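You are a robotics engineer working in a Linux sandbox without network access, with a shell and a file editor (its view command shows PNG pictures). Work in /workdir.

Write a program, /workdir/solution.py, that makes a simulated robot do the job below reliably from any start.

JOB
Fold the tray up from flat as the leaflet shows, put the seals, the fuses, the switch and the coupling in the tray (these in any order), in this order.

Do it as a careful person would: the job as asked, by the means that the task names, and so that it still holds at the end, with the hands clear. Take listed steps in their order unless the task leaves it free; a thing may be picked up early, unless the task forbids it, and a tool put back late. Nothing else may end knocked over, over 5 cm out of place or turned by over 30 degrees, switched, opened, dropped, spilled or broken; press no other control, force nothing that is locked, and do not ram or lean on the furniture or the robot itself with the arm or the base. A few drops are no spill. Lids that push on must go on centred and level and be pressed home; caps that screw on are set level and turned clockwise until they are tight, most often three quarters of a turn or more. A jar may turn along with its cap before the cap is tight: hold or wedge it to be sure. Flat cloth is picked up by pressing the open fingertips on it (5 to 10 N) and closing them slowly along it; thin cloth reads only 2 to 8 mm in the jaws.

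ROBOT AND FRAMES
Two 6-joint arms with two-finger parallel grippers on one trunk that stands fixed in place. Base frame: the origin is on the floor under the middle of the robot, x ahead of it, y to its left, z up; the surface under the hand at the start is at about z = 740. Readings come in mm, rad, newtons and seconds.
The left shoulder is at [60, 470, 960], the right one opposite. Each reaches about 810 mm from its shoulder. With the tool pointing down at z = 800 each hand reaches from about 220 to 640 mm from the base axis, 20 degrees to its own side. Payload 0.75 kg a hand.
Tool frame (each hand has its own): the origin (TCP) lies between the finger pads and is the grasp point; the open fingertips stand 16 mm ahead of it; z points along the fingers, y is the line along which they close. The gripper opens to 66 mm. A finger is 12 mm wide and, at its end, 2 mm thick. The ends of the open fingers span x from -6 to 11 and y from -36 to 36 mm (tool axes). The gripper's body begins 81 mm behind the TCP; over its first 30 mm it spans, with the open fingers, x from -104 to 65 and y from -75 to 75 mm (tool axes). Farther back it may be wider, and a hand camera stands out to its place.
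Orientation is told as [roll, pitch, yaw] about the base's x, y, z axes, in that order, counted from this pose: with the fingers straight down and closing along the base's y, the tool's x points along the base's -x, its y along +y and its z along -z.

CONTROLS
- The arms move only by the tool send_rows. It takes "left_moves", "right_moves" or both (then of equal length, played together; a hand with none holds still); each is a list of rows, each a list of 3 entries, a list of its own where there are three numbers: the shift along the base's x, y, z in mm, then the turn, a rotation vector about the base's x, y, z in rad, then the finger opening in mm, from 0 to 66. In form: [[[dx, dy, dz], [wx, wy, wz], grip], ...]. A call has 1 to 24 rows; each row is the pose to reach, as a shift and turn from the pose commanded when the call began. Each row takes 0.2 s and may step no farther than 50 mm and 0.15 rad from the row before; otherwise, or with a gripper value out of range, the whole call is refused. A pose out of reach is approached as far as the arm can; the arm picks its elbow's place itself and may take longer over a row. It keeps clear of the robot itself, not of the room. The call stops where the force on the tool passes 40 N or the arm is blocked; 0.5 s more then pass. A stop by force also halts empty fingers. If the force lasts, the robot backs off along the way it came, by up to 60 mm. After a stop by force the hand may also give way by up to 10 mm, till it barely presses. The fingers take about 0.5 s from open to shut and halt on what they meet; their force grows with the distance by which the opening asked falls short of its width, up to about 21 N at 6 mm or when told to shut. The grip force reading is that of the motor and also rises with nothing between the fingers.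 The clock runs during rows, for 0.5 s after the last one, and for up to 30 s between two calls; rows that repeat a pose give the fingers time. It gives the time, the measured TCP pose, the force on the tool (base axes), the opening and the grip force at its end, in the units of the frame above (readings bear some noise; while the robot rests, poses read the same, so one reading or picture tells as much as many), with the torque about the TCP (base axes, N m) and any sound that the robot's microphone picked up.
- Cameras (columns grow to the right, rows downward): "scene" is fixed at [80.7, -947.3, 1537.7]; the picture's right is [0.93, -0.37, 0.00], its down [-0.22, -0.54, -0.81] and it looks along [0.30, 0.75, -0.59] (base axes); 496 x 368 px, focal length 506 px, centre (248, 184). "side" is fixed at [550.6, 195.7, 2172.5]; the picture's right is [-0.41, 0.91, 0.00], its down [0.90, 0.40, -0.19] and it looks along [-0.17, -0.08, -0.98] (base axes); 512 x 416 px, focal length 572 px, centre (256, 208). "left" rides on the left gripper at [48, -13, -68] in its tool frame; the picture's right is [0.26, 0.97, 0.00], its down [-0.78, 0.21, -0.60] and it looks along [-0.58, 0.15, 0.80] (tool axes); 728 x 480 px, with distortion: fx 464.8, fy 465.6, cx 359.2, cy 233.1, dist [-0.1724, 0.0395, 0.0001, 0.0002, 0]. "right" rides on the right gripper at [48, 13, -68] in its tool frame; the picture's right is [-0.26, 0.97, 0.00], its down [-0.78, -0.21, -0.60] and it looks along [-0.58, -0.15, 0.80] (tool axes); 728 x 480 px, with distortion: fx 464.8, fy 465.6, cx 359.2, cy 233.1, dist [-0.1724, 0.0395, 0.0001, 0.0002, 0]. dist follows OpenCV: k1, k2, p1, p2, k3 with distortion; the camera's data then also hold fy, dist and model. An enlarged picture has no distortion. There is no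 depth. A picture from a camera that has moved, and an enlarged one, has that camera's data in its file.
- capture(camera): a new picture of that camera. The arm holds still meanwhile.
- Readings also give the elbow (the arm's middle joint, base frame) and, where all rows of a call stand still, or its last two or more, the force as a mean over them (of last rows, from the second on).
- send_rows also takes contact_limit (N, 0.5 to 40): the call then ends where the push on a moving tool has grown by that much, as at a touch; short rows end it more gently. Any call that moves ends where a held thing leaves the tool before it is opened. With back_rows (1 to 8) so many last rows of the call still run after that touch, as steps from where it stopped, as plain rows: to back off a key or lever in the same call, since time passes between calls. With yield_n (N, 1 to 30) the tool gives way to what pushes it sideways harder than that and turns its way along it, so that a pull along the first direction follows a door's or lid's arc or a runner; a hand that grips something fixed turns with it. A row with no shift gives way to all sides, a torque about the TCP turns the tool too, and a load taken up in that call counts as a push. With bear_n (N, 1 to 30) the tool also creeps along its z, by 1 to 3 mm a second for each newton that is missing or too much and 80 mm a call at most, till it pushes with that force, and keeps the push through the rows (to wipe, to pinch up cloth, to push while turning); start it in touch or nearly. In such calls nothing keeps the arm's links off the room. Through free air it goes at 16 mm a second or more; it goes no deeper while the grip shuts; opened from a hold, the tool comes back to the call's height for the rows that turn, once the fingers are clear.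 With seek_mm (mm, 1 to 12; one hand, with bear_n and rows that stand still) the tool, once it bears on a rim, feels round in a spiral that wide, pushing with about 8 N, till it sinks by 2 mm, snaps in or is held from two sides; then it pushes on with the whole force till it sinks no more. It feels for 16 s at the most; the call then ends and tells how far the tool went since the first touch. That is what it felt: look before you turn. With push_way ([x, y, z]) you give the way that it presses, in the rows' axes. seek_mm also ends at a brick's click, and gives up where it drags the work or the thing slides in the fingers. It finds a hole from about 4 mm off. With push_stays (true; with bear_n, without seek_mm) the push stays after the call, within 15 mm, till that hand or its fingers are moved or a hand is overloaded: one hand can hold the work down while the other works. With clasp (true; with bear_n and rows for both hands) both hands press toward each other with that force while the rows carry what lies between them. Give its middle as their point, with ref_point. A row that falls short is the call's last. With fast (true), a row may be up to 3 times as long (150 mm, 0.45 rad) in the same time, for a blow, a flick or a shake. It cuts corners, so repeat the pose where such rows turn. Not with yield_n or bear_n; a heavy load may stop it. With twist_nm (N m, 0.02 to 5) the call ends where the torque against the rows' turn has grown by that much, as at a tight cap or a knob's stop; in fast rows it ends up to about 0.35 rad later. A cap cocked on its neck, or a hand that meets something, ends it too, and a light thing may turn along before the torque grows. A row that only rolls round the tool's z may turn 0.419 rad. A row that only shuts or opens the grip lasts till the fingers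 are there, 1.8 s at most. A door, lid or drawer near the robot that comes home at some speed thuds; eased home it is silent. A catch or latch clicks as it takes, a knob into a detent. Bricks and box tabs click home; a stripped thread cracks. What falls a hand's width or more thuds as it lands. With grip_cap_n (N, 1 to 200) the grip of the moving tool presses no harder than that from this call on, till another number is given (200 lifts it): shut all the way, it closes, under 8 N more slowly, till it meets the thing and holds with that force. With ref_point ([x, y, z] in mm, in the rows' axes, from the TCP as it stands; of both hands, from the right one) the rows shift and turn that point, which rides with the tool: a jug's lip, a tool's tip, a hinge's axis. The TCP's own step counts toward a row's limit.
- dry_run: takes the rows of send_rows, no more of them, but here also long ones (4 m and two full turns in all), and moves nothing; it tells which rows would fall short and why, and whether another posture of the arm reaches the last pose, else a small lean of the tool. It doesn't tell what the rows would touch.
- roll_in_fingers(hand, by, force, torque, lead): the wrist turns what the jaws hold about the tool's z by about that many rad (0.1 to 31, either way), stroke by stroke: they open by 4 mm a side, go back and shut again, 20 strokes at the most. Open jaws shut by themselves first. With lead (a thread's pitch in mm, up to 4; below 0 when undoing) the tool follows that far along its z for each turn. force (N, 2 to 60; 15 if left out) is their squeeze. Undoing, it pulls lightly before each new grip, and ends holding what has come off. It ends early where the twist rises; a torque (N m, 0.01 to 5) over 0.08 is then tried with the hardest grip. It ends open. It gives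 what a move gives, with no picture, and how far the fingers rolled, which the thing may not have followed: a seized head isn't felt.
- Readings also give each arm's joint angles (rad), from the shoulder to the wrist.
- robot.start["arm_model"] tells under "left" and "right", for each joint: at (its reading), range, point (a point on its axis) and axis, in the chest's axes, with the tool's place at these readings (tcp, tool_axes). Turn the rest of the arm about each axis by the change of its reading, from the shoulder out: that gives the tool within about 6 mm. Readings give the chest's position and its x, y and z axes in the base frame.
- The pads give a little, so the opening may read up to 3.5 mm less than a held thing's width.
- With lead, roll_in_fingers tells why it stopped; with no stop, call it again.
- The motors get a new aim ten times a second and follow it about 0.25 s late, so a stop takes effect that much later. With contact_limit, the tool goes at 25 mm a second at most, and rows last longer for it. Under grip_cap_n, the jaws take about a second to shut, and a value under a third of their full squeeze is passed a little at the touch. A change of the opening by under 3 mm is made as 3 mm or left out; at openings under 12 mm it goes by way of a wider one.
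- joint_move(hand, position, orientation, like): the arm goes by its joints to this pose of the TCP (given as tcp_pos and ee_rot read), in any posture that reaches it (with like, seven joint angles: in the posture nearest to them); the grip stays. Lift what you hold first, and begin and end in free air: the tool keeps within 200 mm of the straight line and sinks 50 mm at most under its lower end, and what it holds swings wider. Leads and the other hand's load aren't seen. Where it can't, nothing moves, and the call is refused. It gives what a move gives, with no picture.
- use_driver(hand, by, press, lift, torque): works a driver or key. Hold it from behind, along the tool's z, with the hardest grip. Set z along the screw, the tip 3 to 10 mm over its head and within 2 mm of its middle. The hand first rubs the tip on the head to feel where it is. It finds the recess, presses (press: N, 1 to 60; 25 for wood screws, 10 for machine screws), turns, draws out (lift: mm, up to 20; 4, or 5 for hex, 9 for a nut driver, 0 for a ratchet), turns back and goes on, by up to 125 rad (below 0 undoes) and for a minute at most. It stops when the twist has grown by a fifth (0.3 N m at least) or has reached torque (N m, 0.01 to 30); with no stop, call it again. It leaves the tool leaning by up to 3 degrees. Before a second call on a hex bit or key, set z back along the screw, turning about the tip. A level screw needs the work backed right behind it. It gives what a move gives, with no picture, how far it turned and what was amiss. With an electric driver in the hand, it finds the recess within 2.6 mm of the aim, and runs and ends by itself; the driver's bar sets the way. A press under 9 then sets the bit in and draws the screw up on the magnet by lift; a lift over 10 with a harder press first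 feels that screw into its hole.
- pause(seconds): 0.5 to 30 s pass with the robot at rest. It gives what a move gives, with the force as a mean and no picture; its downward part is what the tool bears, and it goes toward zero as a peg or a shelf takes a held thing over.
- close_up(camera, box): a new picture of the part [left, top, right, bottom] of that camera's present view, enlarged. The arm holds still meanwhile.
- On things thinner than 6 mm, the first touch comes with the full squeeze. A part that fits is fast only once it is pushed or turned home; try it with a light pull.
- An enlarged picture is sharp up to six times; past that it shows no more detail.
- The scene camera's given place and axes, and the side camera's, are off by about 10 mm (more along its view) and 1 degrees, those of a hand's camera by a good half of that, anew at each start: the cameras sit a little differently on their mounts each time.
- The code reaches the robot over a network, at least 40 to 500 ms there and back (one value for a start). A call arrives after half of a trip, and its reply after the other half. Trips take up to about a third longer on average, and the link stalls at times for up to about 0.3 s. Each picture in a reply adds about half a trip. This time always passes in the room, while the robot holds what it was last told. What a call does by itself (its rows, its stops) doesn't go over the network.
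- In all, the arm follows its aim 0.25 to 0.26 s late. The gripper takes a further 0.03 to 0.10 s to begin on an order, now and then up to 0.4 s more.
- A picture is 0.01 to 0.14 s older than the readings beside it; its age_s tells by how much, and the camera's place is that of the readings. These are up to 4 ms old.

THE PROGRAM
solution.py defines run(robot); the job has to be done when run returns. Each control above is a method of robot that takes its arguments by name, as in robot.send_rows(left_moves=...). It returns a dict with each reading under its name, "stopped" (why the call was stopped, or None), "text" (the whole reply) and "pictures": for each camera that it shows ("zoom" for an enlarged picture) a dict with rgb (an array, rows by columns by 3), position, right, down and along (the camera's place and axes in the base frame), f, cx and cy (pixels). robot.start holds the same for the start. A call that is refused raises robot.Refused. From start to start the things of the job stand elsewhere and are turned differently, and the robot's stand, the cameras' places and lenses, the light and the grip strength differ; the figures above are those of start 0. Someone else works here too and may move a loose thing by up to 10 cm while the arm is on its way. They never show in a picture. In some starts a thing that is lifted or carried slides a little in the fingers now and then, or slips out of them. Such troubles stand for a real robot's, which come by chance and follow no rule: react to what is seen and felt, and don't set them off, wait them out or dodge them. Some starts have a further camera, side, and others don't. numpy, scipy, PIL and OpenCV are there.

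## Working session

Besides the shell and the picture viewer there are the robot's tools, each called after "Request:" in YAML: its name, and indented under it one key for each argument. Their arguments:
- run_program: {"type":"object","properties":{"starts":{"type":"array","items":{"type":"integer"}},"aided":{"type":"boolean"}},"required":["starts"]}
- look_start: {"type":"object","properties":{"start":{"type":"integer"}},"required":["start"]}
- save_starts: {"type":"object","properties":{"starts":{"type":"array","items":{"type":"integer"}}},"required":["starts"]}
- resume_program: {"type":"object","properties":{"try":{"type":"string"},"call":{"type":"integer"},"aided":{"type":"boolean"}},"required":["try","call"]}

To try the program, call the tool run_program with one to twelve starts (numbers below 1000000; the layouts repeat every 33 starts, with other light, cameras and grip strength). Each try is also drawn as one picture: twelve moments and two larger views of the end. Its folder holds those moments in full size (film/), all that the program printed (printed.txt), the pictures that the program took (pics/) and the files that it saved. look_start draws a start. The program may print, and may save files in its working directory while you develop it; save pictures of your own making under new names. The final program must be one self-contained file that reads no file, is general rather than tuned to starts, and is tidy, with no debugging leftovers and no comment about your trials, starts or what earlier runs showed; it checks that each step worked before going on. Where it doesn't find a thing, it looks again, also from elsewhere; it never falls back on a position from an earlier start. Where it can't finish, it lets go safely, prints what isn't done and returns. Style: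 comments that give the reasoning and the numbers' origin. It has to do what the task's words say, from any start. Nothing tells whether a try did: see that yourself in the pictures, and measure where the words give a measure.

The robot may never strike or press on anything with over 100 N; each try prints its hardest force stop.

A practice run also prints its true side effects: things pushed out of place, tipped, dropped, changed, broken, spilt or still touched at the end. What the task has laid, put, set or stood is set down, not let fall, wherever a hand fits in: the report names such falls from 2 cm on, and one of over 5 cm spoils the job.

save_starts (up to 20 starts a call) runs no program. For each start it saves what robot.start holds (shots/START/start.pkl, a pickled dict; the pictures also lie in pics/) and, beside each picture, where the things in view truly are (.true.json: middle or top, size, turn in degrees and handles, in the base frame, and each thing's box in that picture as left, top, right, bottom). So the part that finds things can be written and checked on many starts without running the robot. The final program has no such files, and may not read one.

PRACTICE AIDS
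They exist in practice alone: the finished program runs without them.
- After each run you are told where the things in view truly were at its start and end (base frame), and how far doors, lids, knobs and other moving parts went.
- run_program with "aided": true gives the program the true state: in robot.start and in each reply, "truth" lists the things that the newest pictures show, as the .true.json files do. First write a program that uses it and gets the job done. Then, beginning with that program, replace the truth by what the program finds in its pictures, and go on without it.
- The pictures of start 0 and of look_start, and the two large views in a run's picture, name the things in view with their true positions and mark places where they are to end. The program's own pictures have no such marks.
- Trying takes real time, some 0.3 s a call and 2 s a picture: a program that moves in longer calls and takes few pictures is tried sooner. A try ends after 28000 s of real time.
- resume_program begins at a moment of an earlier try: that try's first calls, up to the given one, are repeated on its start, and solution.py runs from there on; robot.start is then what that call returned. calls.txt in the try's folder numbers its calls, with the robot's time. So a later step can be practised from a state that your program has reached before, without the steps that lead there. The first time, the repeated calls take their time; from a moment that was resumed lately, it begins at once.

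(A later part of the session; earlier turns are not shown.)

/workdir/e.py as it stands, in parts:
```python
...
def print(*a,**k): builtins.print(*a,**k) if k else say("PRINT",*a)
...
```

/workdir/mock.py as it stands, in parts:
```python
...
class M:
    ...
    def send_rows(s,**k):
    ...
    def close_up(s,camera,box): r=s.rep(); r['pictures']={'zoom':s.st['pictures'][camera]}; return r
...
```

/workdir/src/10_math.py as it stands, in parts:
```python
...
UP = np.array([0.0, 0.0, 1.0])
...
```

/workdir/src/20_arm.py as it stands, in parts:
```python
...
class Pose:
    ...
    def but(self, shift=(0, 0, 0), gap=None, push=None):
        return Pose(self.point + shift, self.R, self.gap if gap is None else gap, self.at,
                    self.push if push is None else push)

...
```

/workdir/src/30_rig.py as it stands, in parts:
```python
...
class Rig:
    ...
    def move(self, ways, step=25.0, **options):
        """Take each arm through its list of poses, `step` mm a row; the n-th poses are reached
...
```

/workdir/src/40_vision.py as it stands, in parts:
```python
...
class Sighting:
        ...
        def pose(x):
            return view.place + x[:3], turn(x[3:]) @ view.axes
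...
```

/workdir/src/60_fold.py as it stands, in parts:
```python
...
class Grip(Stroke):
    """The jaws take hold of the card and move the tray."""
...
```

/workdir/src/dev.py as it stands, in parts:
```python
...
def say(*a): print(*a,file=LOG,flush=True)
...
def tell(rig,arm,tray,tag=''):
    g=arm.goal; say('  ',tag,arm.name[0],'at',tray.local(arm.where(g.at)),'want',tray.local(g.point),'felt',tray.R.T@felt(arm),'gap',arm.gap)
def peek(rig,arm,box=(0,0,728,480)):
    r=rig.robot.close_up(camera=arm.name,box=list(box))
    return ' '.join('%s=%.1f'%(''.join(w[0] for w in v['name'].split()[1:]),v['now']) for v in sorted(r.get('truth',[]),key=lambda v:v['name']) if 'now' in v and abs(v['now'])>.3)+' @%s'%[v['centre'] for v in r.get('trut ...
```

```bash
cd /workdir; cat src/55_track.py; cat b.sh; cat src/dev.py; cat e.py; cat last.sh; cat mock.py; cat off.py; cat ed.py; nproc; ls runs | tail -5
```

```text
# ---------------------------------------------------------------- following the tray as it is folded

def sides_of(corners):
    """A convex panel as the normals of its sides, and how far out along them it reaches."""
    normals = (np.roll(corners, -1, 0) - corners)[:, ::-1] * (1, -1)
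    normals *= np.sign((normals * (corners - corners.mean(0))).sum(1))[:, None]
    return normals, (normals * corners).sum(1)


def border_of(name):
    """Points 6 mm apart round a panel: place, way out of the card, and whether the card is cut there."""
    rows, cut = outline_of(SHAPES[name])[::2], cut_edges(name)
    rows = np.c_[rows, (abs(rows[:, None] - cut).sum(-1) < 0.01).any(1)]
    return rows if name else np.vstack([rows, np.c_[SLOTS[::2], np.ones(len(SLOTS[::2]))]])


SIDES = {name: sides_of(corners) for name, corners in SHAPES.items()}
BORDERS = {name: border_of(name) for name in SHAPES}
BORDER_PANELS = np.concatenate([[i] * len(rows) for i, rows in enumerate(BORDERS.values())])
BORDER_ROWS = np.vstack(list(BORDERS.values()))


def first_card(panels, eye, points):
    """How far along the line of sight to each point (1 is at the point) there first is card."""
    first = np.full(len(points), np.inf)
    for (normals, reach), R, shift in zip(SIDES.values(), *panels):
        start, rays = (eye - shift) @ R, (points - eye) @ R
        t = (CARD / 2 - start[2]) / (rays[:, 2] + 1e-9)
        inside = ((start[:2] + t[:, None] * rays[:, :2]) @ normals.T <= reach).all(1)
        first = np.where(inside & (t > 0), np.minimum(first, t), first)
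    return first


class Outline:
    """The borders of those faces of the panels that are turned to a camera."""

    def __init__(self, view, tray):
        self.view, self.panels = view, tray.panels()
        R, shift = (a[BORDER_PANELS] for a in self.panels)
        normals = R[:, :, 2]
        self.flat = BORDER_ROWS[:, :3] + np.outer(((view.place - shift) * normals).sum(1) > CARD / 2, CARD * UP)
        self.points = self.placed(self.panels, slice(None))
        self.outs = np.einsum("nij,nj->ni", R, BORDER_ROWS[:, 3:6])
        self.alongs = np.cross(normals, self.outs)
        self.sights = (view.place - self.points) / norm(view.place - self.points, axis=1)[:, None]
        self.facing = abs((self.sights * normals).sum(1))
        self.seen = first_card(self.panels, view.place, self.points) > 0.99

    def placed(self, panels, which):
        R, shift = (a[BORDER_PANELS[which]] for a in panels)
        return shift + np.einsum("nij,nj->ni", R, self.flat[which])

    def sharp(self):
        """Where the card's colour must fall off: against the bench, and at cut edges that face the camera."""
        open_ = np.isinf(first_card(self.panels, self.view.place, self.points + 5 * self.outs))
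        cut = (BORDER_ROWS[:, 6] > 0) & ((self.outs * self.sights).sum(1) > 0.3)
        # A cut across the flutes is half card-coloured, so against the bench its far rim is the edge that shows.
        self.flat[:, 2] = np.where(open_ & cut & (abs(BORDER_ROWS[:, 3]) > 0.7), CARD - self.flat[:, 2], self.flat[:, 2])
        self.points = self.placed(self.panels, slice(None))
        return np.flatnonzero(self.seen & (self.facing > 0.12) & (open_ | cut))

    def support(self):
        """How many mm of these borders run along an edge in the picture, less those that don't."""
        view, points = self.view, self.points[self.seen]
        uv = view.pixels(points)
        along = view.pixels(points + self.alongs[self.seen]) - uv
        length = norm(along, axis=1)
        gx, gy = (view.sample(g, uv) for g in view.slopes)
        across = (abs(gx * along[:, 1] - gy * along[:, 0]) - abs(gx * along[:, 0] + gy * along[:, 1])) / (length + 1e-9)
        weight = 6 * np.minimum(length, 1) * view.sample(view.free, uv) * np.where(BORDER_ROWS[self.seen, 6] > 0, 1, 0.5)
        return weight @ (np.clip(across / 0.03, 0, 1) - 0.5)


def agreement(views, tray):
    """How well a tray fits the pictures, in mm of edge; a band of 10 mm that is rightly taken for card counts like an edge."""
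    return sum(Outline(view, tray).support() + (view.card_map * silhouette(view, tray)).sum() * CELL ** 2 / 10 for view in views)


def fit_edges(views, tray, reaches):
    """Move the tray, and turn its panels a little, till its sharp borders lie on the pictures' edges."""
    # A panel that lies flat, or belongs to an end that is shut, has no play.
    loose = vec(*[0.003 if abs(angle) < 0.03 or name[0] != "wall" and tray.shut(name[-1]) else 0.1 for name, angle in tray.folds.items()])
    first, x = tray, np.zeros(3 + len(loose))

    def changed(x):
        return Frame(*first.numbers + x[:3], dict(zip(first.folds, vec(*first.folds.values()) + x[3:] * loose)))
    for reach in reaches:
        matches = []
        for view in views:
            outline = Outline(view, changed(x))
            which = outline.sharp()
            found, normals, fall = nearest_falls(view, outline.points[which], outline.outs[which], outline.alongs[which], reach)
            matches.append((outline, *(a[fall > 0.6 * FALL] for a in (which, found, normals))))

        def misses(x):
            panels = changed(x).panels()
            return np.concatenate([((outline.view.pixels(outline.placed(panels, which)) - found) * normals).sum(1)
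                                   for outline, which, found, normals in matches] + [x[:3] / (20, 20, 0.2), 1.5 * x[3:]])
        x = least_squares(misses, x, loss="soft_l1", f_scale=max(0.5, reach / 8), x_scale=[1, 1, 0.01] + [0.2] * len(loose), max_nfev=8).x
    return changed(x)


def fold_options(tray):
    """Groups of other ways in which the panels may stand."""
    for side in SIGNS:
        yield [{("wall", side): a} for a in range(0, 106, 5)]
    for end in SIGNS:
        if not tray.shut(end):
            for side in SIGNS:
                angles = range(-60, 111, 5) if tray.angle("wall", side) > 45 else range(-20, 31, 4)
                yield [{("ear", side, end): a} for a in angles]
        if min(tray.angle("wall", side) for side in SIGNS) > 45:
            names = ("outer", end), ("top", end), ("inner", end)
            straight, curled = [(a, 0, 0) for a in range(0, 60, 4)], itertools.product((45, 52, 59), (20, 40, 55), (10, 35, 60))
            yield [dict(zip(names, a)) for a in (*straight, *curled)] + [end_folds(end, HOME)]


def track(views, guesses):
    """The tray that fits the pictures best, starting from each guess; and the share of its area that looks like card."""
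    fits = []
    for guess in guesses:
        tray = slide_to_fit(views, guess, 130, range(-30, 31, 3))
        tray = fit_edges(views, tray, (12, 6, 3))
        score = agreement(views, tray)
        for options in fold_options(tray):
            scores = [agreement(views, tray.folded(option)) for option in options]
            if max(scores) > score + 10:
                tray, score = tray.folded(options[np.argmax(scores)]), max(scores)
        tray = fit_edges(views, tray, (5, 3, 2))
        fits.append((agreement(views, tray), tray))
    tray = max(fits, key=lambda fit: fit[0])[1]
    return tray, card_share(views, tray)
# usage: sh b.sh [checkpoint file]  -> solution.py = src + dev + e.py + sk.py (one-off experiment)
cd /workdir; cat src/[0-9]*.py src/dev.py e.py sk.py > solution.py
if [ -n "$1" ]; then echo "CK='$(base64 -w0 $1)'" >> solution.py; fi
python3 -m py_compile solution.py


import pickle,time,base64
np.set_printoptions(precision=1,suppress=True,linewidth=170)
LOG=open('log.txt','w')
def say(*a): print(*a,file=LOG,flush=True)
TRUTH={}
def truth_of(r):
    for t in r.get('truth',[]) or []: TRUTH[t['name']]=t
def true_tray():
    t=TRUTH; c=t['tray']['centre']; return Frame(c[0],c[1],wrap(rad(t['tray']['yaw']+90),np.pi))
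def true_folds(tray,T=None):
    f={}; T=T or TRUTH
    for s,a in((1,'back'),(-1,'front')):
        f['wall',s]=T.get(f'tray {a} wall',{}).get('now',0)
        for e,b in((1,'left'),(-1,'right')):
            f['ear',s,e]=T.get(f'tray {b} {a} ear',{}).get('now',0)
            for k,n in(('outer','outer wall'),('top','wall top'),('inner','inner wall')): f[k,e]=T.get(f'tray {b} {n}',{}).get('now',0)
    return tray.folded(f)
def short(name): return name[0][0]+''.join('+' if s>0 else '-' for s in name[1:])
def state(tray): return '%.1f %.1f %.1f '%(*tray.numbers[:2],deg(tray.yaw))+' '.join('%s=%.0f'%(short(n),deg(a)) for n,a in tray.folds.items() if abs(a)>.02)
class Counter:
    def __init__(s,r,n): s.r=r; s.n=n; s.t=0; s.start=r.start; s.Refused=r.Refused; truth_of(r.start)
    def __getattr__(s,k):
        f=getattr(s.r,k)
        def g(**kw):
            s.n+=1; r=f(**kw); truth_of(r); s.t=r.get("t",s.t)
            F=[norm(r.get(h+'_wrist_force',0)) for h in('left','right')]
            if max(F)>33: say('   force call',s.n,'%.0f %.0f'%tuple(F))
            if r.get('stopped'): say('   !! STOP call',s.n,k,r['stopped'])
            for l in r['text'].split('\n'):
                if "short" in l or "heard" in l or "out of reach" in l: say('   !! call',s.n,l[:200])
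            return r
        return g
def pack(v): return dict(data={k:(cv2.imencode('.png',x)[1] if k=='rgb' else x) for k,x in v.data.items()},arm=v.arm.name,q=v.q,errors=v.arm.errors,white=v.arm.white)
def unpack(d,arms=None):
    a=arms[d['arm']] if arms else Arm(d['arm']); a.q,a.errors,a.white=d['q'],d['errors'],d['white']
    return View({**d['data'],'rgb':cv2.imdecode(d['data']['rgb'],1)},a,a.q)
def keep(name,views,**more): pickle.dump(dict(views=[pack(v) for v in views],truth=dict(TRUTH),**more),open(name+'.vw','wb'))
def felt(arm):
    "force that the hand puts on things, from how far the joints lie behind their aims"
    q=arm.q; lo,hi=arm.slack(q); tau=(arm.aim-q-(lo+hi)/2)*STIFFNESS; w=1/((hi-lo)/2*STIFFNESS)
    pts=np.array([p+R@(arm.goal.at+TIP*UP) for p,R in map(arm.forward,q+np.vstack([np.zeros(6),1e-5*np.eye(6)]))]); J=(pts[1:]-pts[0])/1e-5
    return np.linalg.lstsq(J*w[:,None],tau*w,rcond=None)[0]
def tell(rig,arm,tray,tag=''):
    g=arm.goal; say('  ',tag,arm.name[0],'at',tray.local(arm.where(g.at)),'want',tray.local(g.point),'felt',tray.R.T@felt(arm),'gap',arm.gap)
def peek(rig,arm,box=(0,0,728,480)):
    r=rig.robot.close_up(camera=arm.name,box=list(box))
    return ' '.join('%s=%.1f'%(''.join(w[0] for w in v['name'].split()[1:]),v['now']) for v in sorted(r.get('truth',[]),key=lambda v:v['name']) if 'now' in v and abs(v['now'])>.3)+' @%s'%[v['centre'] for v in r.get('truth',[]) if v['name']=='tray']

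import builtins
def print(*a,**k): builtins.print(*a,**k) if k else say("PRINT",*a)
def fr(f): return (f.numbers,f.folds)
def unfr(t): return Frame(*t[0],t[1])
class Stop(Exception): pass
J=[]
def aided(): return 'tray' in TRUTH and J[0].gauge is not None
def gauged():
    t=true_tray(); a,b=J[0].gauge; R=rot_z(a[2]-b[2]); p=vec(*a[:2],0)+R@(t.origin*(1,1,0)-vec(*b[:2],0))
    return true_folds(Frame(p[0],p[1],t.yaw+a[2]-b[2]))
def diff(t,true):
    d=t.numbers-true.numbers
    return 'err %.1f %.1f %.1f '%(d[0],d[1],deg(d[2]))+' '.join('%s true %.0f'%(short(n),deg(true.folds[n])) for n in t.folds if abs(t.folds[n]-true.folds[n])>rad(7))
track0,calibrate0,do0,gh0,ch0=track,calibrate,Step.do,Grip.holds,Carry.holds
def track(views,guesses):
    t,share=track0(views,guesses); true=gauged() if aided() else None; b=guesses[-1]
    keep('look%d'%J[0].rig.robot.n,views,before=fr(b),after=fr(guesses[0]),true=true and fr(true),step='x',got=fr(t))
    say('    %.0f %.0f %.0f'%(*t.numbers[:2],deg(t.yaw)),' '.join('%s=%.0f'%(short(n),deg(a)) for n,a in t.folds.items() if abs(a-b.folds[n])>rad(4)),'| %.2f'%share,diff(t,true) if true and (norm(t.origin-true.origin)>2 or max(abs(t.folds[n]-true.folds[n]) for n in t.folds)>rad(7)) else ''); return t,share
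def calibrate(arms,sightings,tray):
    r=calibrate0(arms,sightings,tray); keep('cal%d'%J[0].rig.robot.n,[x.view for x in sightings]); say('cal',len(sightings),'worst %.2f %.1f'%(max(x.miss for x in sightings),r[1]),'err %.1f'%max(abs(a.errors/ERROR_SIZES).max() for a in arms))
    if 'tray' in TRUTH: J[0].gauge=r[0].numbers,true_tray().numbers; say('  gauge',r[0].numbers-true_tray().numbers)
    return r
def do(step,rig): say('%d'%rig.robot.n,step.name,step.strokes[0].arm.name[0],'%.0f'%step.score); do0(step,rig)
Step.do=do
def logged(f):
    def g(s):
        r=f(s)
        if not r: say('   no hold at call',J[0].rig.robot.n,'gap',s.arm.gap)
        return r
    return g
Grip.holds,Carry.holds=logged(gh0),logged(ch0)
class Dev(Job):
    UNTIL=None; gauge=None
    def survey(s):
        if 'CK' in globals(): return s.restore(pickle.loads(base64.b64decode(CK)))
        Job.survey(s); L=s.rig.room.leaflet
        say('blank',state(s.tray),'leaflet',L[0][:2],'%.0f'%deg(np.arctan2(L[1][0,0],-L[1][1,0])),'spots',len(s.bench),'place %.0f'%s.place.origin[0])
        for p in s.parts:
            if p.base is None or p.name in TRUTH and norm(p.base[:2]-TRUTH[p.name]['centre'][:2])>18: say('  BAD',p.name,p.base)
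    def overview(s,again=False):
        v=Job.overview(s,again); keep('survey%d'%s.rig.robot.n,v); say('   overview',again); return v
    def fold_further(s): s.begin(); Job.fold_further(s)
    def pack(s,p): s.begin(); Job.pack(s,p)
    def begin(s):
        r=s.rig; n=r.robot.n
        if s.UNTIL is not None:
            s.UNTIL-=1
            if s.UNTIL<0: raise Stop
        d=dict(n=n,arms=[dict(errors=a.errors,white=a.white,aim=a.aim,goal_q=a.goal_q,lag=a.lag,goal=vars(a.goal)) for a in r.arms],tray=fr(s.tray),place=fr(s.place),bench=s.bench,leaflet=r.room.leaflet,
               parts=[vars(p) for p in s.parts],packed=[p.name for p in s.packed],gauge=s.gauge,truth=dict(TRUTH),clicked=s.clicked)
        pickle.dump(d,open('ck%d.pk'%n,'wb'))
    def restore(s,d):
        r=s.rig; r.robot.n=d['n']
        for a,x in zip(r.arms,d['arms']):
            vars(a).update(x); a.goal=Pose((0,0,0),np.eye(3)); vars(a.goal).update(x['goal'])
        s.tray,s.place,s.bench,r.room.leaflet,s.gauge=unfr(d['tray']),unfr(d['place']),d['bench'],d['leaflet'],d['gauge']; TRUTH.update(d['truth'])
        s.clicked=d.get('clicked') or {e:int(s.tray.shut(e)) for e in SIGNS}
        for p,x in zip(s.parts,d['parts']): vars(p).update(x)
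        s.packed=[p for p in s.parts if p.name in d['packed']]; s.note_room()
    def move_part(s,part,*a):
        n,b=s.rig.robot.n,part.base; r=None
        try: r=Job.move_part(s,part,*a); return r
        finally: say('%d move'%n,part.name,b.round(),'->',r,part.base.round())
run0=run
def run(robot):
    global Job0
    job=Dev(Counter(robot,0)); J.append(job); t0=time.time()
    if 'setup' in globals(): setup(job)
    try: job.do()
    except Failed as e: say('FAILED',e)
    except Stop: pass
    say('undone',job.undone(),'calls',job.rig.robot.n,'t %.0f real %.0f'%(job.rig.robot.t,time.time()-t0))
cd /workdir; n=$(ls -d runs/*/ | tail -1 | cut -c6-8); for d in runs/${1:-$n}_*/; do echo "== $d"; cut -c1-170 $d/log.txt; done
"""Kinematic stand-in, only to check reach and syntax of solution.py offline. usage: mock.py layout"""
import sys,os,runpy,pickle,base64,numpy as np,time
os.makedirs('/tmp/mk',exist_ok=True); os.chdir('/tmp/mk')
G=runpy.run_path('/workdir/solution.py'); g=G['run'].__globals__
from scipy.spatial.transform import Rotation as Rot
N=int(sys.argv[1]) if len(sys.argv)>1 else 28
T=pickle.load(open('/workdir/truth33.pkl','rb'))[N]
class M:
    class Refused(Exception): pass
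    def __init__(s):
        s.st=pickle.load(open('/workdir/shots/%s/start.pkl'%N,'rb')); s.arms={h:g['Arm'](h) for h in('left','right')}; s.t=0; s.n=0
        s.P={h:(np.array(s.st[h+'_tcp_pos']),Rot.from_euler('xyz',s.st[h+'_ee_rot']).as_matrix()@g['FINGERS_DOWN']) for h in s.arms}; s.g={h:66 for h in s.arms}
        if 'CK' in g:
            d=pickle.loads(base64.b64decode(g['CK']))
            for h,a in zip(s.arms,d['arms']): s.P[h]=s.arms[h].forward(a['aim'])
        s.start=s.rep(); s.start['pictures']=s.st['pictures']; s.start['truth']=list(T.values())
    def rep(s):
        r=dict(stopped=None,text='heard: click',t=s.t,truth=[]); s.n+=1
        for h,(p,R) in s.P.items():
            q=s.arms[h].inverse(p,R)
            if JOB and JOB[0].rig.arms[h=='right'].goal_q is not None and h in s.moved: q=s.moved[h]; p,R=s.arms[h].forward(q)
            r.update({h+'_tcp_pos':p.tolist(),h+'_ee_rot':Rot.from_matrix(R@g['FINGERS_DOWN']).as_euler('xyz').tolist(),h+'_joint angles':np.insert(q,2,0).tolist(),h+'_finger_gap':s.g[h],h+'_finger_force':0,h+'_wrist_force':[0,0,0],h+'_torque':[0,0,0]})
        return r
    moved={}
    def send_rows(s,**k):
        fr=sys._getframe(3)
        for h in s.arms:
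            rows=k.get(h+'_moves')
            if rows:
                pp,RR=np.zeros(3),np.eye(3)
                for d,w,gap in rows:
                    R=g['turn'](w)
                    assert np.linalg.norm(d-pp)<=50 and np.linalg.norm(g['rotvec'](R@RR.T))<=.15 and 0<=gap<=66,'row refused'
                    pp,RR=np.array(d),R
                s.P[h]=(s.P[h][0]+pp,RR@s.P[h][1]); s.g[h]=58 if gap==0 else gap; n=len(rows)
                if 'batch' in fr.f_locals: s.moved[h]=[v[2] for a,v in fr.f_locals['batch'][-1].items() if a.name==h][0]
        s.t+=.2*n+.8; return s.rep()
    def joint_move(s,hand,position,orientation,like=None): s.moved.pop(hand,0); s.P[hand]=(np.array(position),Rot.from_euler('xyz',orientation).as_matrix()@g['FINGERS_DOWN']); return s.rep()
    def pause(s,seconds): return s.rep()
    def capture(s,camera): r=s.rep(); r['pictures']=s.st['pictures']; return r
    def close_up(s,camera,box): r=s.rep(); r['pictures']={'zoom':s.st['pictures'][camera]}; return r
g['MOCK']=True; JOB=[]
def find(p,views,tray,within=0):
    if p.base is None: p.base=np.array([*T[p.name]['centre'][:2],740.]); p.yaw=np.radians(T[p.name]['yaw'])
    return True
g['Part'].find=find; g['Grip'].holds=g['Carry'].holds=lambda s:True
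g['find_leaflet']=lambda v:((np.array([max(530,T['tray']['centre'][0]+200,*[T[n]['centre'][0]+90 for n in('seals','fuses','switch','coupling') if abs(T[n]['centre'][1])<300]),0,742.]),g['sheet_axes'](0)))
g['slide_to_fit']=lambda *a:g['true_tray'](); g['card_share']=lambda *a:1; g['track0']=lambda v,gs:(gs[0],1)
class S:
    miss=0
    def __init__(s,v,t): s.view=v
g['Sighting']=S; g['calibrate']=lambda a,s,t:(t,0); g['keep']=lambda *a,**k:0
g['bare_bench']=lambda v:np.array([(x,y,740.) for x in range(300,540,15) for y in range(-510,511,15)])
_i=g['Job'].__init__
def init(s,r): _i(s,r); JOB.append(s)
g['Job'].__init__=init
m=M(); G['run'](m); print(open('log.txt').read() if len(sys.argv)<3 else ''.join(l for l in open('log.txt') if 'PRINT' in l or 'FAIL' in l or ' move ' in l and '743' not in l),end=''); print(N,'mock ok: calls',m.n,'t %.0f'%m.t)
"offline access to the sources"
import glob,json,pickle,numpy as np
for f in sorted(glob.glob('/workdir/src/[0-9]*.py')): exec(compile(open(f).read(),f,'exec'))
np.set_printoptions(precision=1,suppress=True,linewidth=170)
from lay import truth
class Still:
    def __init__(s,n): s.start=pickle.load(open(f'/workdir/shots/{n}/start.pkl','rb'))
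def load(n):
    r=Still(n); rig=Rig(r); return rig,{a.name:View(r.start['pictures'][a.name],a,a.q) for a in rig.arms},truth(n)
def say(*a): print(*a)
_src=open('/workdir/src/dev.py').read().replace("LOG=open('log.txt','w')","").replace("def say(*a): print(*a,file=LOG,flush=True)",""); exec(_src)
_M={c:v.mount for c,v in load(0)[1].items()}
def pics(d):
    "views from a run's pics folder, uncalibrated"
    arms={c:Arm(c) for c in _M}; out=[]
    for f in sorted(glob.glob(d+'/pics/*_left.json')+glob.glob(d+'/pics/*_right.json')):
        if f.split('/')[-1].startswith('000'): continue
        j=json.load(open(f)); c=f.split('_')[-1][:-5]; a=arms[c]
        R=Rotation.from_matrix(np.column_stack([j[k] for k in('right','down','along')])).as_matrix()@_M[c][1].T
        a.q=a.inverse(vec(*j['position'])-R@(_M[c][0]+TIP*UP),R); j['rgb']=cv2.imread(f[:-4]+'png')[...,::-1].copy(); j['position']=vec(*j['position']); out.append(View(j,a,a.q))
    return out
def dots(im,uv,col,r=2):
    for u in uv: cv2.circle(im,tuple(np.clip(u,-999,2000).astype(int).tolist()),r,col,-1)
def canvas(v,hid=True):
    im=np.clip(v.rgb[...,::-1]*190,0,255).astype(np.uint8).copy()
    if hid: im[v.hidden]=(60,0,60)
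    return im
def sheet(tiles,cols,w=420):
    t=[cv2.resize(x,(w,w*x.shape[0]//x.shape[1]),interpolation=cv2.INTER_AREA) for x in tiles]
    while len(t)%cols: t.append(t[0]*0)
    cv2.imwrite('/workdir/my/a.png',np.vstack([np.hstack(t[i:i+cols]) for i in range(0,len(t),cols)]))
LEAF=vec((-210,0,0),(210,0,0),(210,297,0),(-210,297,0)); LEAF=np.vstack([np.linspace(a,b,20) for a,b in zip(LEAF,np.roll(LEAF,-1,0))])
def looks(run):
    out=[]
    for f in sorted(glob.glob(f'/workdir/runs/{run}/look*.vw'),key=lambda f:int(f.split('look')[-1][:-3])):
        d=pickle.load(open(f,'rb')); d['file']=f
        for k in('before','after','true'): d[k]=Frame(*d[k][0],d[k][1]) if d.get(k) is not None else None
        out.append(d)
    return out
def views_of(d): return [unpack(v) for v in d['views']]
def wire(im,v,tray,col=(0,255,0)):
    for name,c in SHAPES.items():
        P=np.vstack([np.linspace(a,b,8) for a,b in zip(c,np.roll(c,-1,0))])
        cv2.polylines(im,[np.clip(v.pixels(tray.on(name,np.c_[P,np.full(len(P),1.5)]))*8-4,-9999,20000).astype(np.int32)],True,col,1,cv2.LINE_AA,3)
def sub(f,*pairs):
    f=f if f.startswith('/') else '/workdir/src/'+f
    s=open(f).read()
    for a,b in zip(pairs[::2],pairs[1::2]):
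        assert a in s,(f,a[:70]); s=s.replace(a,b)
    open(f,'w').write(s)
def between(f,a,b,new):
    f=f if f.startswith('/') else '/workdir/src/'+f
    s=open(f).read(); i=s.index(a); j=s.index(b,i) if b else len(s)
    open(f,'w').write(s[:i]+new+s[j:])
2
052_start1
053_start1
054_start53
054_start61
054_start64
```

```bash
cd /workdir; cut -c1-200 runs/054_start64/log.txt; ls runs/054_start64 runs/054_start64/film; sed -n 110,140p runs/054_start64/calls.txt | cut -c1-260
```

```text
   overview 0
cal 9 worst 0.23 1.1 err 1.8
  gauge [-8.1  1.6  0. ]
blank 458.9 -144.4 28.3  leaflet [ 671. -210.] -12 spots 324 place 400
37 move seals [447. 215. 740.] -> True [495. 390. 740.]
53 move coupling [ 296. -204.  740.] -> True [ 285. -285.  740.]
68 move switch [334. 191. 740.] -> True [285. 345. 740.]
83 lift an ear r 20
    459 -144 28 e--=14 | 0.98 
99 slide the tray within reach r 20
    406 -1 -0  | 0.98 
113 lift a long wall r 6
   !! call 136 heard: thud, thud
    277 128 -30 w+=105 e+-=16 e-+=-20 | 0.00 err 27.7 322.4 -87.3 w+ true 20 e+- true 0 e-+ true -0
   overview 0
    19 128 30 w+=105 e++=-12 | 0.00 err -230.3 323.4 -27.3 w+ true 20 e++ true 0
   overview 1
    -161 566 122  | 0.00 err -411.3 761.4 64.7 w+ true 20
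   overview 0
    -119 176 34 w+=105 | 0.00 err -370.3 372.4 -23.3 w+ true 20
   overview 1
FAILED the tray isn't in sight
undone ['fold the tray', 'put the switch in the tray', 'put the seals in the tray', 'put the fuses in the tray', 'put the coupling in the tray'] calls 207 t 447 real 503
runs/054_start64:
cal37.vw
calls.txt
ck113.pk
ck37.pk
ck99.pk
film
film.png
log.txt
look113.vw
look139.vw
look157.vw
look175.vw
look193.vw
look99.vw
pics
printed.txt
solution.py
survey153.vw
survey16.vw
survey171.vw
survey189.vw
survey207.vw

runs/054_start64/film:
00_0s.png
01_26s.png
02_45s.png
03_74s.png
04_107s.png
05_129s.png
06_162s.png
07_196s.png
08_247s.png
09_311s.png
10_370s.png
11_447s.png
110 250.1 s send_rows
111 250.4 s capture
112 250.9 s capture
113 254.4 s send_rows
114 262.2 s send_rows
115 263.5 s send_rows
116 264.5 s send_rows
117 265.5 s send_rows
118 266.8 s send_rows
119 268.6 s send_rows
120 269.6 s send_rows
121 270.6 s send_rows
122 273.5 s send_rows
123 274.8 s send_rows
124 279.5 s send_rows
125 281.5 s send_rows
126 283.3 s send_rows
127 288.9 s send_rows
128 292.1 s send_rows
129 293.8 s send_rows
130 295.4 s send_rows
131 298.7 s send_rows
132 300.3 s send_rows
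133 302.1 s send_rows
134 306.8 s send_rows
135 311.1 s send_rows
136 314.1 s send_rows
137 314.4 s capture
138 314.9 s capture
139 318.2 s send_rows
140 322.1 s send_rows
```

```bash
cd /workdir; cut -c1-170 runs/054_start61/log.txt; echo; cut -c1-170 runs/054_start53/log.txt; cat sk.py; ls runs/054_start64/pics | head -80 | tr '\n' ' '
```

```text
   overview 0
cal 10 worst 0.25 1.1 err 1.5
  gauge [ 0.8 -4.6 -0. ]
blank 336.8 -2.6 -3.9  leaflet [517. -80.] -14 spots 460 place 382
41 move switch [472. 191. 740.] -> True [525. 375. 740.]
59 lift an ear l 14
    337 -3 -4 e++=12 | 0.98 
75 slide the tray within reach l 20
    382 -1 0  | 0.98 
93 lift a long wall l 10
    381 -2 0 w-=20 | 0.97 
119 stand a long wall up l -1
   force call 127 37 26
   force call 128 33 27
    381 -2 0 w-=87 e-+=-36 e--=-38 | 0.97 
138 lift a long wall l 2
    381 0 -0 w+=20 | 0.97 
164 stand a long wall up l 4
   force call 172 24 34
   !! STOP call 173 send_rows stopped in row 1 (right hand): the force on the tool passed its limit at 40 N (the readings are from after the stop); the commanded pose is 
PRINT While trying to stand a long wall up: stopped in row 1 (right hand): the force on the tool passed its limit at 40 N (the readings are from after the stop); the comm
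    354 -6 9 w+=65 e++=7 | 0.97 
184 stand a long wall up r 1
    353 -7 9 w+=89 e++=-27 e+-=-25 | 0.97 
205 turn an ear in l 6
    353 -8 9 e++=84 | 0.97 
234 turn an ear in l -1
    353 -8 9 e-+=82 | 0.97 
259 turn an ear in r 7
    353 -8 8 w+=84 e+-=80 | 0.97 
291 turn an ear in r -9
    353 -9 8 e--=87 | 0.97 
321 lift an end wall r -4
    346 -8 8 o+=15 w-=88 | 0.97 
346 roll an end wall over the ears l 8
   !! call 362 heard: click, click
    342 -7 8 o+=87 t+=79 i+=100 e++=90 e-+=90 | 0.96 
370 lift an end wall l -9
    340 -8 8 o-=13 | 0.95 
399 roll an end wall over the ears r 5
    337 -13 8 e+-=90 o-=90 t-=79 i-=100 e--=90 | 0.96 
424 roll an end wall over the ears r 6
   !! call 437 heard: click, click
    337 -13 8 t-=79 i-=100 | 0.95 
446 move switch [525. 375. 740.] -> True [341. -19. 743.]
    342 -12 8  | 0.88 
467 move seals [241. 364. 740.] -> True [339.  33. 743.]
    342 -12 8  | 0.75 
486 move fuses [ 247. -274.  740.] -> True [374. -62. 743.]
    342 -12 8  | 0.67 
505 move coupling [ 212. -204.  740.] -> True [321. -70. 743.]
    342 -12 8  | 0.62 
undone [] calls 527 t 1437 real 1519

   overview 0
cal 10 worst 0.24 1.4 err 1.6
  gauge [ 0.4 -2.2 -0. ]
blank 378.4 -37.2 -35.5  leaflet [593. -15.] 17 spots 372 place 390
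40 move seals [380. 267. 740.] -> True [285. 360. 740.]
57 lift an ear l 20
    378 -39 -35 e-+=12 | 0.98 
74 slide the tray within reach l 20
    391 1 1  | 0.98 
91 lift a long wall l 8
    397 2 3 w+=19 | 0.98 
117 stand a long wall up l 4
    397 3 3 w+=87 e++=-30 e+-=-30 | 0.97 
140 lift a long wall l 1
    398 4 3 w-=19 | 0.98 
164 stand a long wall up r 4
    399 4 3 w-=85 e-+=-36 e--=-36 | 0.97 
183 turn an ear in l 8
    400 5 3 e++=82 | 0.97 
210 turn an ear in l -6
    400 6 3 e-+=82 | 0.97 
238 turn an ear in r 3
    399 5 2 w+=80 e+-=80 | 0.97 
268 turn an ear in r -8
    399 5 2 e--=85 | 0.97 
295 lift an end wall r -6
    391 5 2 o+=14 w-=86 | 0.97 
322 roll an end wall over the ears l 8
    388 9 2 o+=89 t+=79 i+=100 e++=90 e-+=90 | 0.97 
347 roll an end wall over the ears l 8
    387 10 2 o+=86 t+=79 i+=100 | 0.96 
373 roll an end wall over the ears l 5
   !! call 389 heard: click, click
    388 10 2 t+=79 i+=100 | 0.95 
398 lift an end wall l -9
    387 7 2 o-=14 | 0.94 
427 roll an end wall over the ears r 6
   !! call 441 heard: click, click
    386 7 2 e+-=90 o-=89 t-=79 i-=100 e--=90 | 0.95 
449 move switch [512. 268. 740.] -> True [389.   0. 743.]
    386 7 2  | 0.87 
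468 move seals [285. 360. 740.] -> True [388.  52. 743.]
    386 7 2  | 0.73 
491 move fuses [ 507. -323.  740.] -> True [413. -46. 743.]
    386 7 2  | 0.64 
514 move coupling [ 299. -321.  740.] -> True [359. -48. 743.]
    386 7 2  | 0.59 
undone [] calls 533 t 1254 real 1350
000_left.json 000_left.png 000_right.json 000_right.png 000_scene.json 000_scene.png 000_side.json 000_side.png 005_left.json 005_left.png 006_right.json 006_right.png 008_left.json 008_left.png 009_right.json 009_right.png 012_left.json 012_left.png 013_right.json 013_right.png 015_left.json 015_left.png 016_right.json 016_right.png 023_left.json 023_left.png 025_left.json 025_left.png 028_left.json 028_left.png 032_right.json 032_right.png 034_right.json 034_right.png 037_right.json 037_right.png 040_right.json 040_right.png 042_right.json 042_right.png 046_left.json 046_left.png 052_left.json 052_left.png 072_right.json 072_right.png 091_left.json 091_left.png 123_left.json 123_left.png 124_right.json 124_right.png 140_left.json 140_left.png 141_right.json 141_right.png 170_left.json 170_left.png 171_right.json 171_right.png 174_left.json 174_left.png 175_right.json 175_right.png 177_left.json 177_left.png 178_right.json 178_right.png 181_left.json 181_left.png 182_right.json 182_right.png 184_left.json 184_left.png 185_right.json 185_right.png 189_left.json 189_left.png 191_right.json 191_right.png 
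```

```bash
cd /workdir; cat > sk.py <<'E'
def setup(job):
    job.UNTIL=1
    def let_go(self,rig):
        arm=self.arm; tray=job.tray
        def pk(t): tell(rig,arm,tray,t); say('     ',peek(rig,arm))
        pk('before')
        open_ = arm.goal.but(gap=self.pose.gap)
        rig.move({arm: [open_] * 3}); pk('open')
        for z in (5,12,30,70):
            rig.move({arm: open_.but(z * UP)}, 15); pk('z%d'%z)
        raise Stop
    Grip.let_go=let_go
E
sh b.sh runs/054_start64/ck113.pk
```

```text
(no output)
```

Request:
resume_program:
  try: "054_start64"
  call: 113
  aided: true

```text
start 64: the program ran to its end; ended at 286 s after 21 calls; force stops 0; side effects: none; picture: runs/055_start64/film.png
truly, at the start (base frame, mm): tray middle [467.0, -146.0, 741.0], turned -62.0 degrees; seals middle [455.0, 216.0, 751.0], turned 142.0 degrees; tray inside top [470.0, -145.0, 743.0], turned -62.0 degrees; fuses middle [512.0, -468.0, 750.0], turned -54.0 degrees; switch middle [341.0, 193.0, 752.0], turned -96.0 degrees; coupling middle [305.0, -204.0, 755.0], turned 137.0 degrees; tray front wall middle [385.0, -191.0, 741.0], turned to 0.0 degrees (shut 90.0, open 0.0); tray left inner wall middle [374.0, 25.0, 741.0], turned to 0.0 degrees (shut 90.0, open 0.0); tray right front ear middle [450.0, -308.0, 741.0], turned to 0.0 degrees (shut 90.0, open 0.0); tray left wall top middle [388.0, -1.0, 741.0], turned to 0.0 degrees (shut 90.0, open 0.0); tray left front ear middle [322.0, -72.0, 741.0], turned to 0.0 degrees (shut 90.0, open 0.0); tray left outer wall middle [403.0, -28.0, 741.0], turned to 0.0 degrees (shut 90.0, open 0.0); tray right outer wall middle [531.0, -265.0, 741.0], turned to 0.0 degrees (shut 90.0, open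 0.0); tray right wall top middle [545.0, -292.0, 741.0], turned to 0.0 degrees (shut 90.0, open 0.0); tray right inner wall middle [559.0, -317.0, 741.0], turned to 0.0 degrees (shut 90.0, open 0.0); tray left back ear middle [484.0, 16.0, 741.0], turned to 0.0 degrees (shut 90.0, open 0.0)
truly, at the end (base frame, mm): tray middle [417.0, -4.0, 742.0], turned -89.0 degrees; seals middle [504.0, 391.0, 751.0], turned -180.0 degrees; tray inside top [421.0, -4.0, 743.0], turned -89.0 degrees; fuses middle [512.0, -468.0, 750.0], turned -54.0 degrees; switch middle [293.0, 344.0, 752.0], turned 179.0 degrees; coupling middle [295.0, -287.0, 755.0], turned 137.0 degrees; tray right front ear middle [327.0, -140.0, 747.0], turned to 11.0 degrees (shut 90.0, open 0.0); tray right outer wall middle [419.0, -139.0, 742.0], turned to -0.0 degrees (shut 90.0, open 0.0); tray right wall top middle [419.0, -169.0, 742.0], turned to 0.1 degrees (shut 90.0, open 0.0); tray right inner wall middle [419.0, -199.0, 742.0], turned to 0.0 degrees (shut 90.0, open 0.0); tray front wall middle [324.0, -6.0, 742.0], turned to 0.3 degrees (shut 90.0, open 0.0); tray right back ear middle [511.0, -138.0, 742.0], turned to 0.0 degrees (shut 90.0, open 0.0); tray back wall middle [510.0, -3.0, 742.0], turned to -0.0 degrees (shut 90.0, open 0.0); tray left inner wall middle [415.0, 190.0, 742.0], turned to 0.0 degrees (shut 90.0, open 0.0); tray left wall top middle [415.0, 160.0, 742.0], turned to -0.0 degrees (shut 90.0, open 0.0); tray left front ear middle [323.0, 129.0, 742.0], turned to 0.0 degrees (shut 90.0, open 0.0)
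truly, parts that move: tray front wall turns from 90 (shut) to 0 (open) degrees: 0 at the start, 0 to 0.7 on the way, 0.3 at the end; tray left inner wall turns from 90 (shut) to 0 (open) degrees: 0 at the start, 0 to 0 on the way, 0 at the end; tray right front ear turns from 90 (shut) to 0 (open) degrees: 0 at the start, 0 to 34.4 on the way, 11 at the end; tray left wall top turns from 90 (shut) to 0 (open) degrees: 0 at the start, 0 to 0 on the way, -0 at the end; tray left front ear turns from 90 (shut) to 0 (open) degrees: 0 at the start, 0 to 0 on the way, 0 at the end; tray left outer wall turns from 90 (shut) to 0 (open) degrees: 0 at the start, 0 to 0.4 on the way, 0.4 at the end; tray right outer wall turns from 90 (shut) to 0 (open) degrees: 0 at the start, -0.5 to 0 on the way, -0 at the end; tray right wall top turns from 90 (shut) to 0 (open) degrees: 0 at the start, 0 to 0.1 on the way, 0.1 at the end
```

```bash
cd /workdir; cut -c1-220 runs/055_start64/log.txt; ls runs/055_start64/pics | tail -14; tail -25 runs/055_start64/calls.txt
```

```text
113 lift a long wall r 6
   no hold at call 123 gap 50.0
   before r at [ -93.  -132.5    4.1] want [ -92.5 -132.3    4. ] felt [ 0.7 -0.2 -8.7] gap 50.0
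      rfe=11.0 @[[413.0, -5.0, 742.0]]
   open r at [ -93.5 -132.4    4. ] want [ -92.5 -132.3    4. ] felt [ 0.6 -0.7 -7.4] gap 62.4
      rfe=11.0 @[[417.0, -4.0, 742.0]]
   z5 r at [ -92.9 -132.7   10.6] want [ -92.5 -132.3    9. ] felt [-0.  -1.6  3.9] gap 62.4
      rfe=11.0 @[[417.0, -4.0, 742.0]]
   z12 r at [ -92.9 -133.5   17.4] want [ -92.5 -132.3   16. ] felt [-0.2 -1.8  7. ] gap 62.4
      rfe=11.0 @[[417.0, -4.0, 742.0]]
   z30 r at [ -91.9 -132.7   34.4] want [ -92.5 -132.3   34. ] felt [-4.3 -7.6 19.3] gap 62.4
      rfe=11.0 @[[417.0, -4.0, 742.0]]
   z70 r at [ -92.6 -133.3   73.9] want [ -92.5 -132.3   74. ] felt [-1.8 -4.9 13.4] gap 62.4
      rfe=11.0 @[[417.0, -4.0, 742.0]]
undone ['fold the tray', 'put the switch in the tray', 'put the seals in the tray', 'put the fuses in the tray', 'put the coupling in the tray'] calls 134 t 285 real 36
156_zoom.json
156_zoom.png
158_zoom.json
158_zoom.png
160_zoom.json
160_zoom.png
162_zoom.json
162_zoom.png
164_zoom.json
164_zoom.png
166_zoom.json
166_zoom.png
110 250.1 s send_rows
111 250.4 s capture
112 250.9 s capture
113 254.4 s send_rows
114 260.4 s send_rows
115 261.6 s send_rows
116 262.7 s send_rows
117 263.7 s send_rows
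118 264.7 s send_rows
119 266.5 s send_rows
120 267.5 s send_rows
121 268.6 s send_rows
122 275.2 s send_rows
123 276.4 s send_rows
124 276.8 s close_up
125 278.5 s send_rows
126 278.9 s close_up
127 280.0 s send_rows
128 280.4 s close_up
129 281.6 s send_rows
130 281.9 s close_up
131 283.3 s send_rows
132 283.6 s close_up
133 285.4 s send_rows
134 285.7 s close_up
```

```bash
cd /workdir; python3 - <<'E'
import cv2,numpy as np,glob
fs=sorted(glob.glob('runs/055_start64/pics/1[56]*_zoom.png'))[-6:]
t=[cv2.resize(cv2.imread(f),(600,396)) for f in fs]
cv2.imwrite('my/a.png',np.vstack([np.hstack(t[:2]),np.hstack(t[2:4])]))
E
```

```text
(no output)
```

View /workdir/my/a.png

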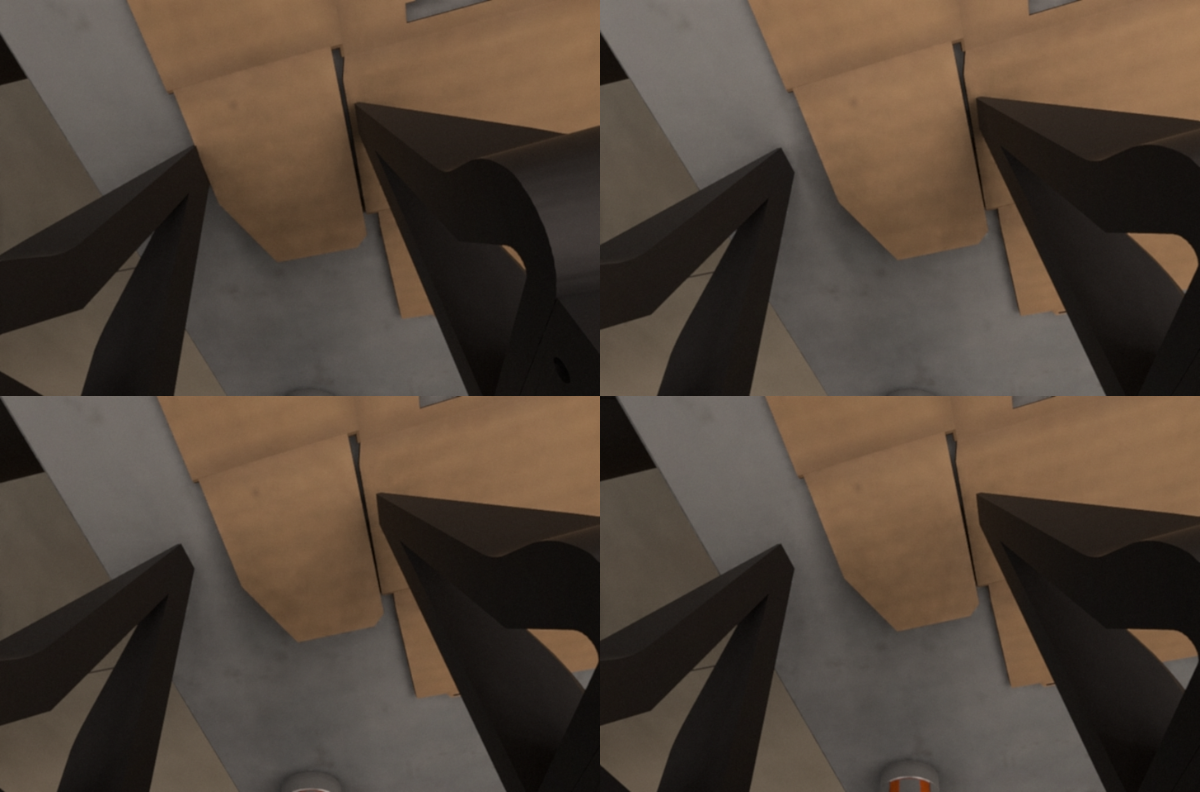

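```bash
cd /workdir; cat > solution.py <<'E'
def run(robot):
    def pk(t):
        r=robot.close_up(camera='right',box=[150,0,578,282])
        print(t,r['right_tcp_pos'],r['right_finger_gap'],[(v['name'],v.get('now'),v['centre']) for v in r['truth'] if v['name'] in('tray','tray right front ear','tray right outer wall')],file=open('log.txt','a'))
    pk('before')
    robot.send_rows(right_moves=[[[0,0,0],[0,0,0],62]]*3); pk('open')
    robot.send_rows(right_moves=[[[0,0,15],[0,0,0],62]]*2); pk('15')
    robot.send_rows(right_moves=[[[0,0,25],[0,0,0],62]]*2); pk('40')
E
```

```text
(no output)
```

Request:
resume_program:
  try: "054_start64"
  call: 131
  aided: true

```text
start 64: the program crashed; ended at 299 s after 1 calls; force stops 0; side effects: spares right front ear is still touched; picture: runs/056_start64/film.png
truly, at the start (base frame, mm): tray middle [467.0, -146.0, 741.0], turned -62.0 degrees; seals middle [455.0, 216.0, 751.0], turned 142.0 degrees; tray inside top [470.0, -145.0, 743.0], turned -62.0 degrees; fuses middle [512.0, -468.0, 750.0], turned -54.0 degrees; switch middle [341.0, 193.0, 752.0], turned -96.0 degrees; coupling middle [305.0, -204.0, 755.0], turned 137.0 degrees; tray front wall middle [385.0, -191.0, 741.0], turned to 0.0 degrees (shut 90.0, open 0.0); tray left inner wall middle [374.0, 25.0, 741.0], turned to 0.0 degrees (shut 90.0, open 0.0); tray right front ear middle [450.0, -308.0, 741.0], turned to 0.0 degrees (shut 90.0, open 0.0); tray left wall top middle [388.0, -1.0, 741.0], turned to 0.0 degrees (shut 90.0, open 0.0); tray left front ear middle [322.0, -72.0, 741.0], turned to 0.0 degrees (shut 90.0, open 0.0); tray left outer wall middle [403.0, -28.0, 741.0], turned to 0.0 degrees (shut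 90.0, open 0.0); tray right outer wall middle [531.0, -265.0, 741.0], turned to 0.0 degrees (shut 90.0, open 0.0); tray right wall top middle [545.0, -292.0, 741.0], turned to 0.0 degrees (shut 90.0, open 0.0); tray right inner wall middle [559.0, -317.0, 741.0], turned to 0.0 degrees (shut 90.0, open 0.0); tray left back ear middle [484.0, 16.0, 741.0], turned to 0.0 degrees (shut 90.0, open 0.0)
truly, at the end (base frame, mm): tray middle [415.0, -3.0, 742.0], turned -90.0 degrees; seals middle [504.0, 391.0, 751.0], turned -180.0 degrees; tray inside top [419.0, -3.0, 743.0], turned -90.0 degrees; fuses middle [512.0, -468.0, 750.0], turned -54.0 degrees; switch middle [293.0, 344.0, 752.0], turned 179.0 degrees; coupling middle [295.0, -287.0, 755.0], turned 137.0 degrees; tray right front ear middle [323.0, -137.0, 747.0], turned to 10.9 degrees (shut 90.0, open 0.0); tray right outer wall middle [415.0, -138.0, 742.0], turned to 1.0 degrees (shut 90.0, open 0.0); tray right wall top middle [415.0, -168.0, 742.0], turned to 0.1 degrees (shut 90.0, open 0.0); tray back wall middle [507.0, -3.0, 751.0], turned to 20.4 degrees (shut 90.0, open 0.0); tray right inner wall middle [415.0, -197.0, 743.0], turned to 0.0 degrees (shut 90.0, open 0.0); tray front wall middle [322.0, -3.0, 742.0], turned to -0.2 degrees (shut 90.0, open 0.0); tray left back ear middle [506.0, 131.0, 751.0], turned to 0.6 degrees (shut 90.0, open 0.0); tray left outer wall middle [416.0, 132.0, 742.0], turned to 0.8 degrees (shut 90.0, open 0.0); tray right back ear middle [505.0, -138.0, 750.0], turned to 0.0 degrees (shut 90.0, open 0.0); tray left wall top middle [416.0, 162.0, 742.0], turned to -0.0 degrees (shut 90.0, open 0.0)
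truly, parts that move: tray front wall turns from 90 (shut) to 0 (open) degrees: 0 at the start, -0.2 to 3.1 on the way, -0.2 at the end; tray left inner wall turns from 90 (shut) to 0 (open) degrees: 0 at the start, 0 to 0 on the way, 0 at the end; tray right front ear turns from 90 (shut) to 0 (open) degrees: 0 at the start, 0 to 12 on the way, 10.9 at the end; tray left wall top turns from 90 (shut) to 0 (open) degrees: 0 at the start, 0 to 0 on the way, -0 at the end; tray left front ear turns from 90 (shut) to 0 (open) degrees: 0 at the start, 0 to 0 on the way, 0 at the end; tray left outer wall turns from 90 (shut) to 0 (open) degrees: 0 at the start, 0 to 2.7 on the way, 0.8 at the end; tray right outer wall turns from 90 (shut) to 0 (open) degrees: 0 at the start, 0 to 2.5 on the way, 1 at the end; tray right wall top turns from 90 (shut) to 0 (open) degrees: 0 at the start, 0 to 0.1 on the way, 0.1 at the end
Traceback (most recent call last):
  File "solution.py", line 5, in run
    pk('before')
    ~~^^^^^^^^^^
  File "solution.py", line 4, in pk
    print(t,r['right_tcp_pos'],r['right_finger_gap'],[(v['name'],v.get('now'),v['centre']) for v in r['truth'] if v['name'] in('tray','tray right front ear','tray right outer wall')],file=open('log.txt','a'))
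            ~^^^^^^^^^^^^^^^^^
KeyError: 'right_tcp_pos'
```

```bash
cd /workdir; cat runs/056_start64/log.txt; python3 - <<'E'
import cv2,numpy as np,glob
fs=sorted(glob.glob('runs/056_start64/pics/*_zoom.png'))[-4:]
t=[cv2.resize(cv2.imread(f),(600,396)) for f in fs]
cv2.imwrite('my/a.png',np.vstack([np.hstack(t[:2]),np.hstack(t[2:4])])); print('ok')
E
```

```text
cat: runs/056_start64/log.txt: No such file or directory
Traceback (most recent call last):
  File "<stdin>", line 4, in <module>
ValueError: need at least one array to concatenate
```

```bash
cd /workdir; sed -i "s/r\['right_tcp_pos'\],r\['right_finger_gap'\],//" solution.py
```

```text
(no output)
```

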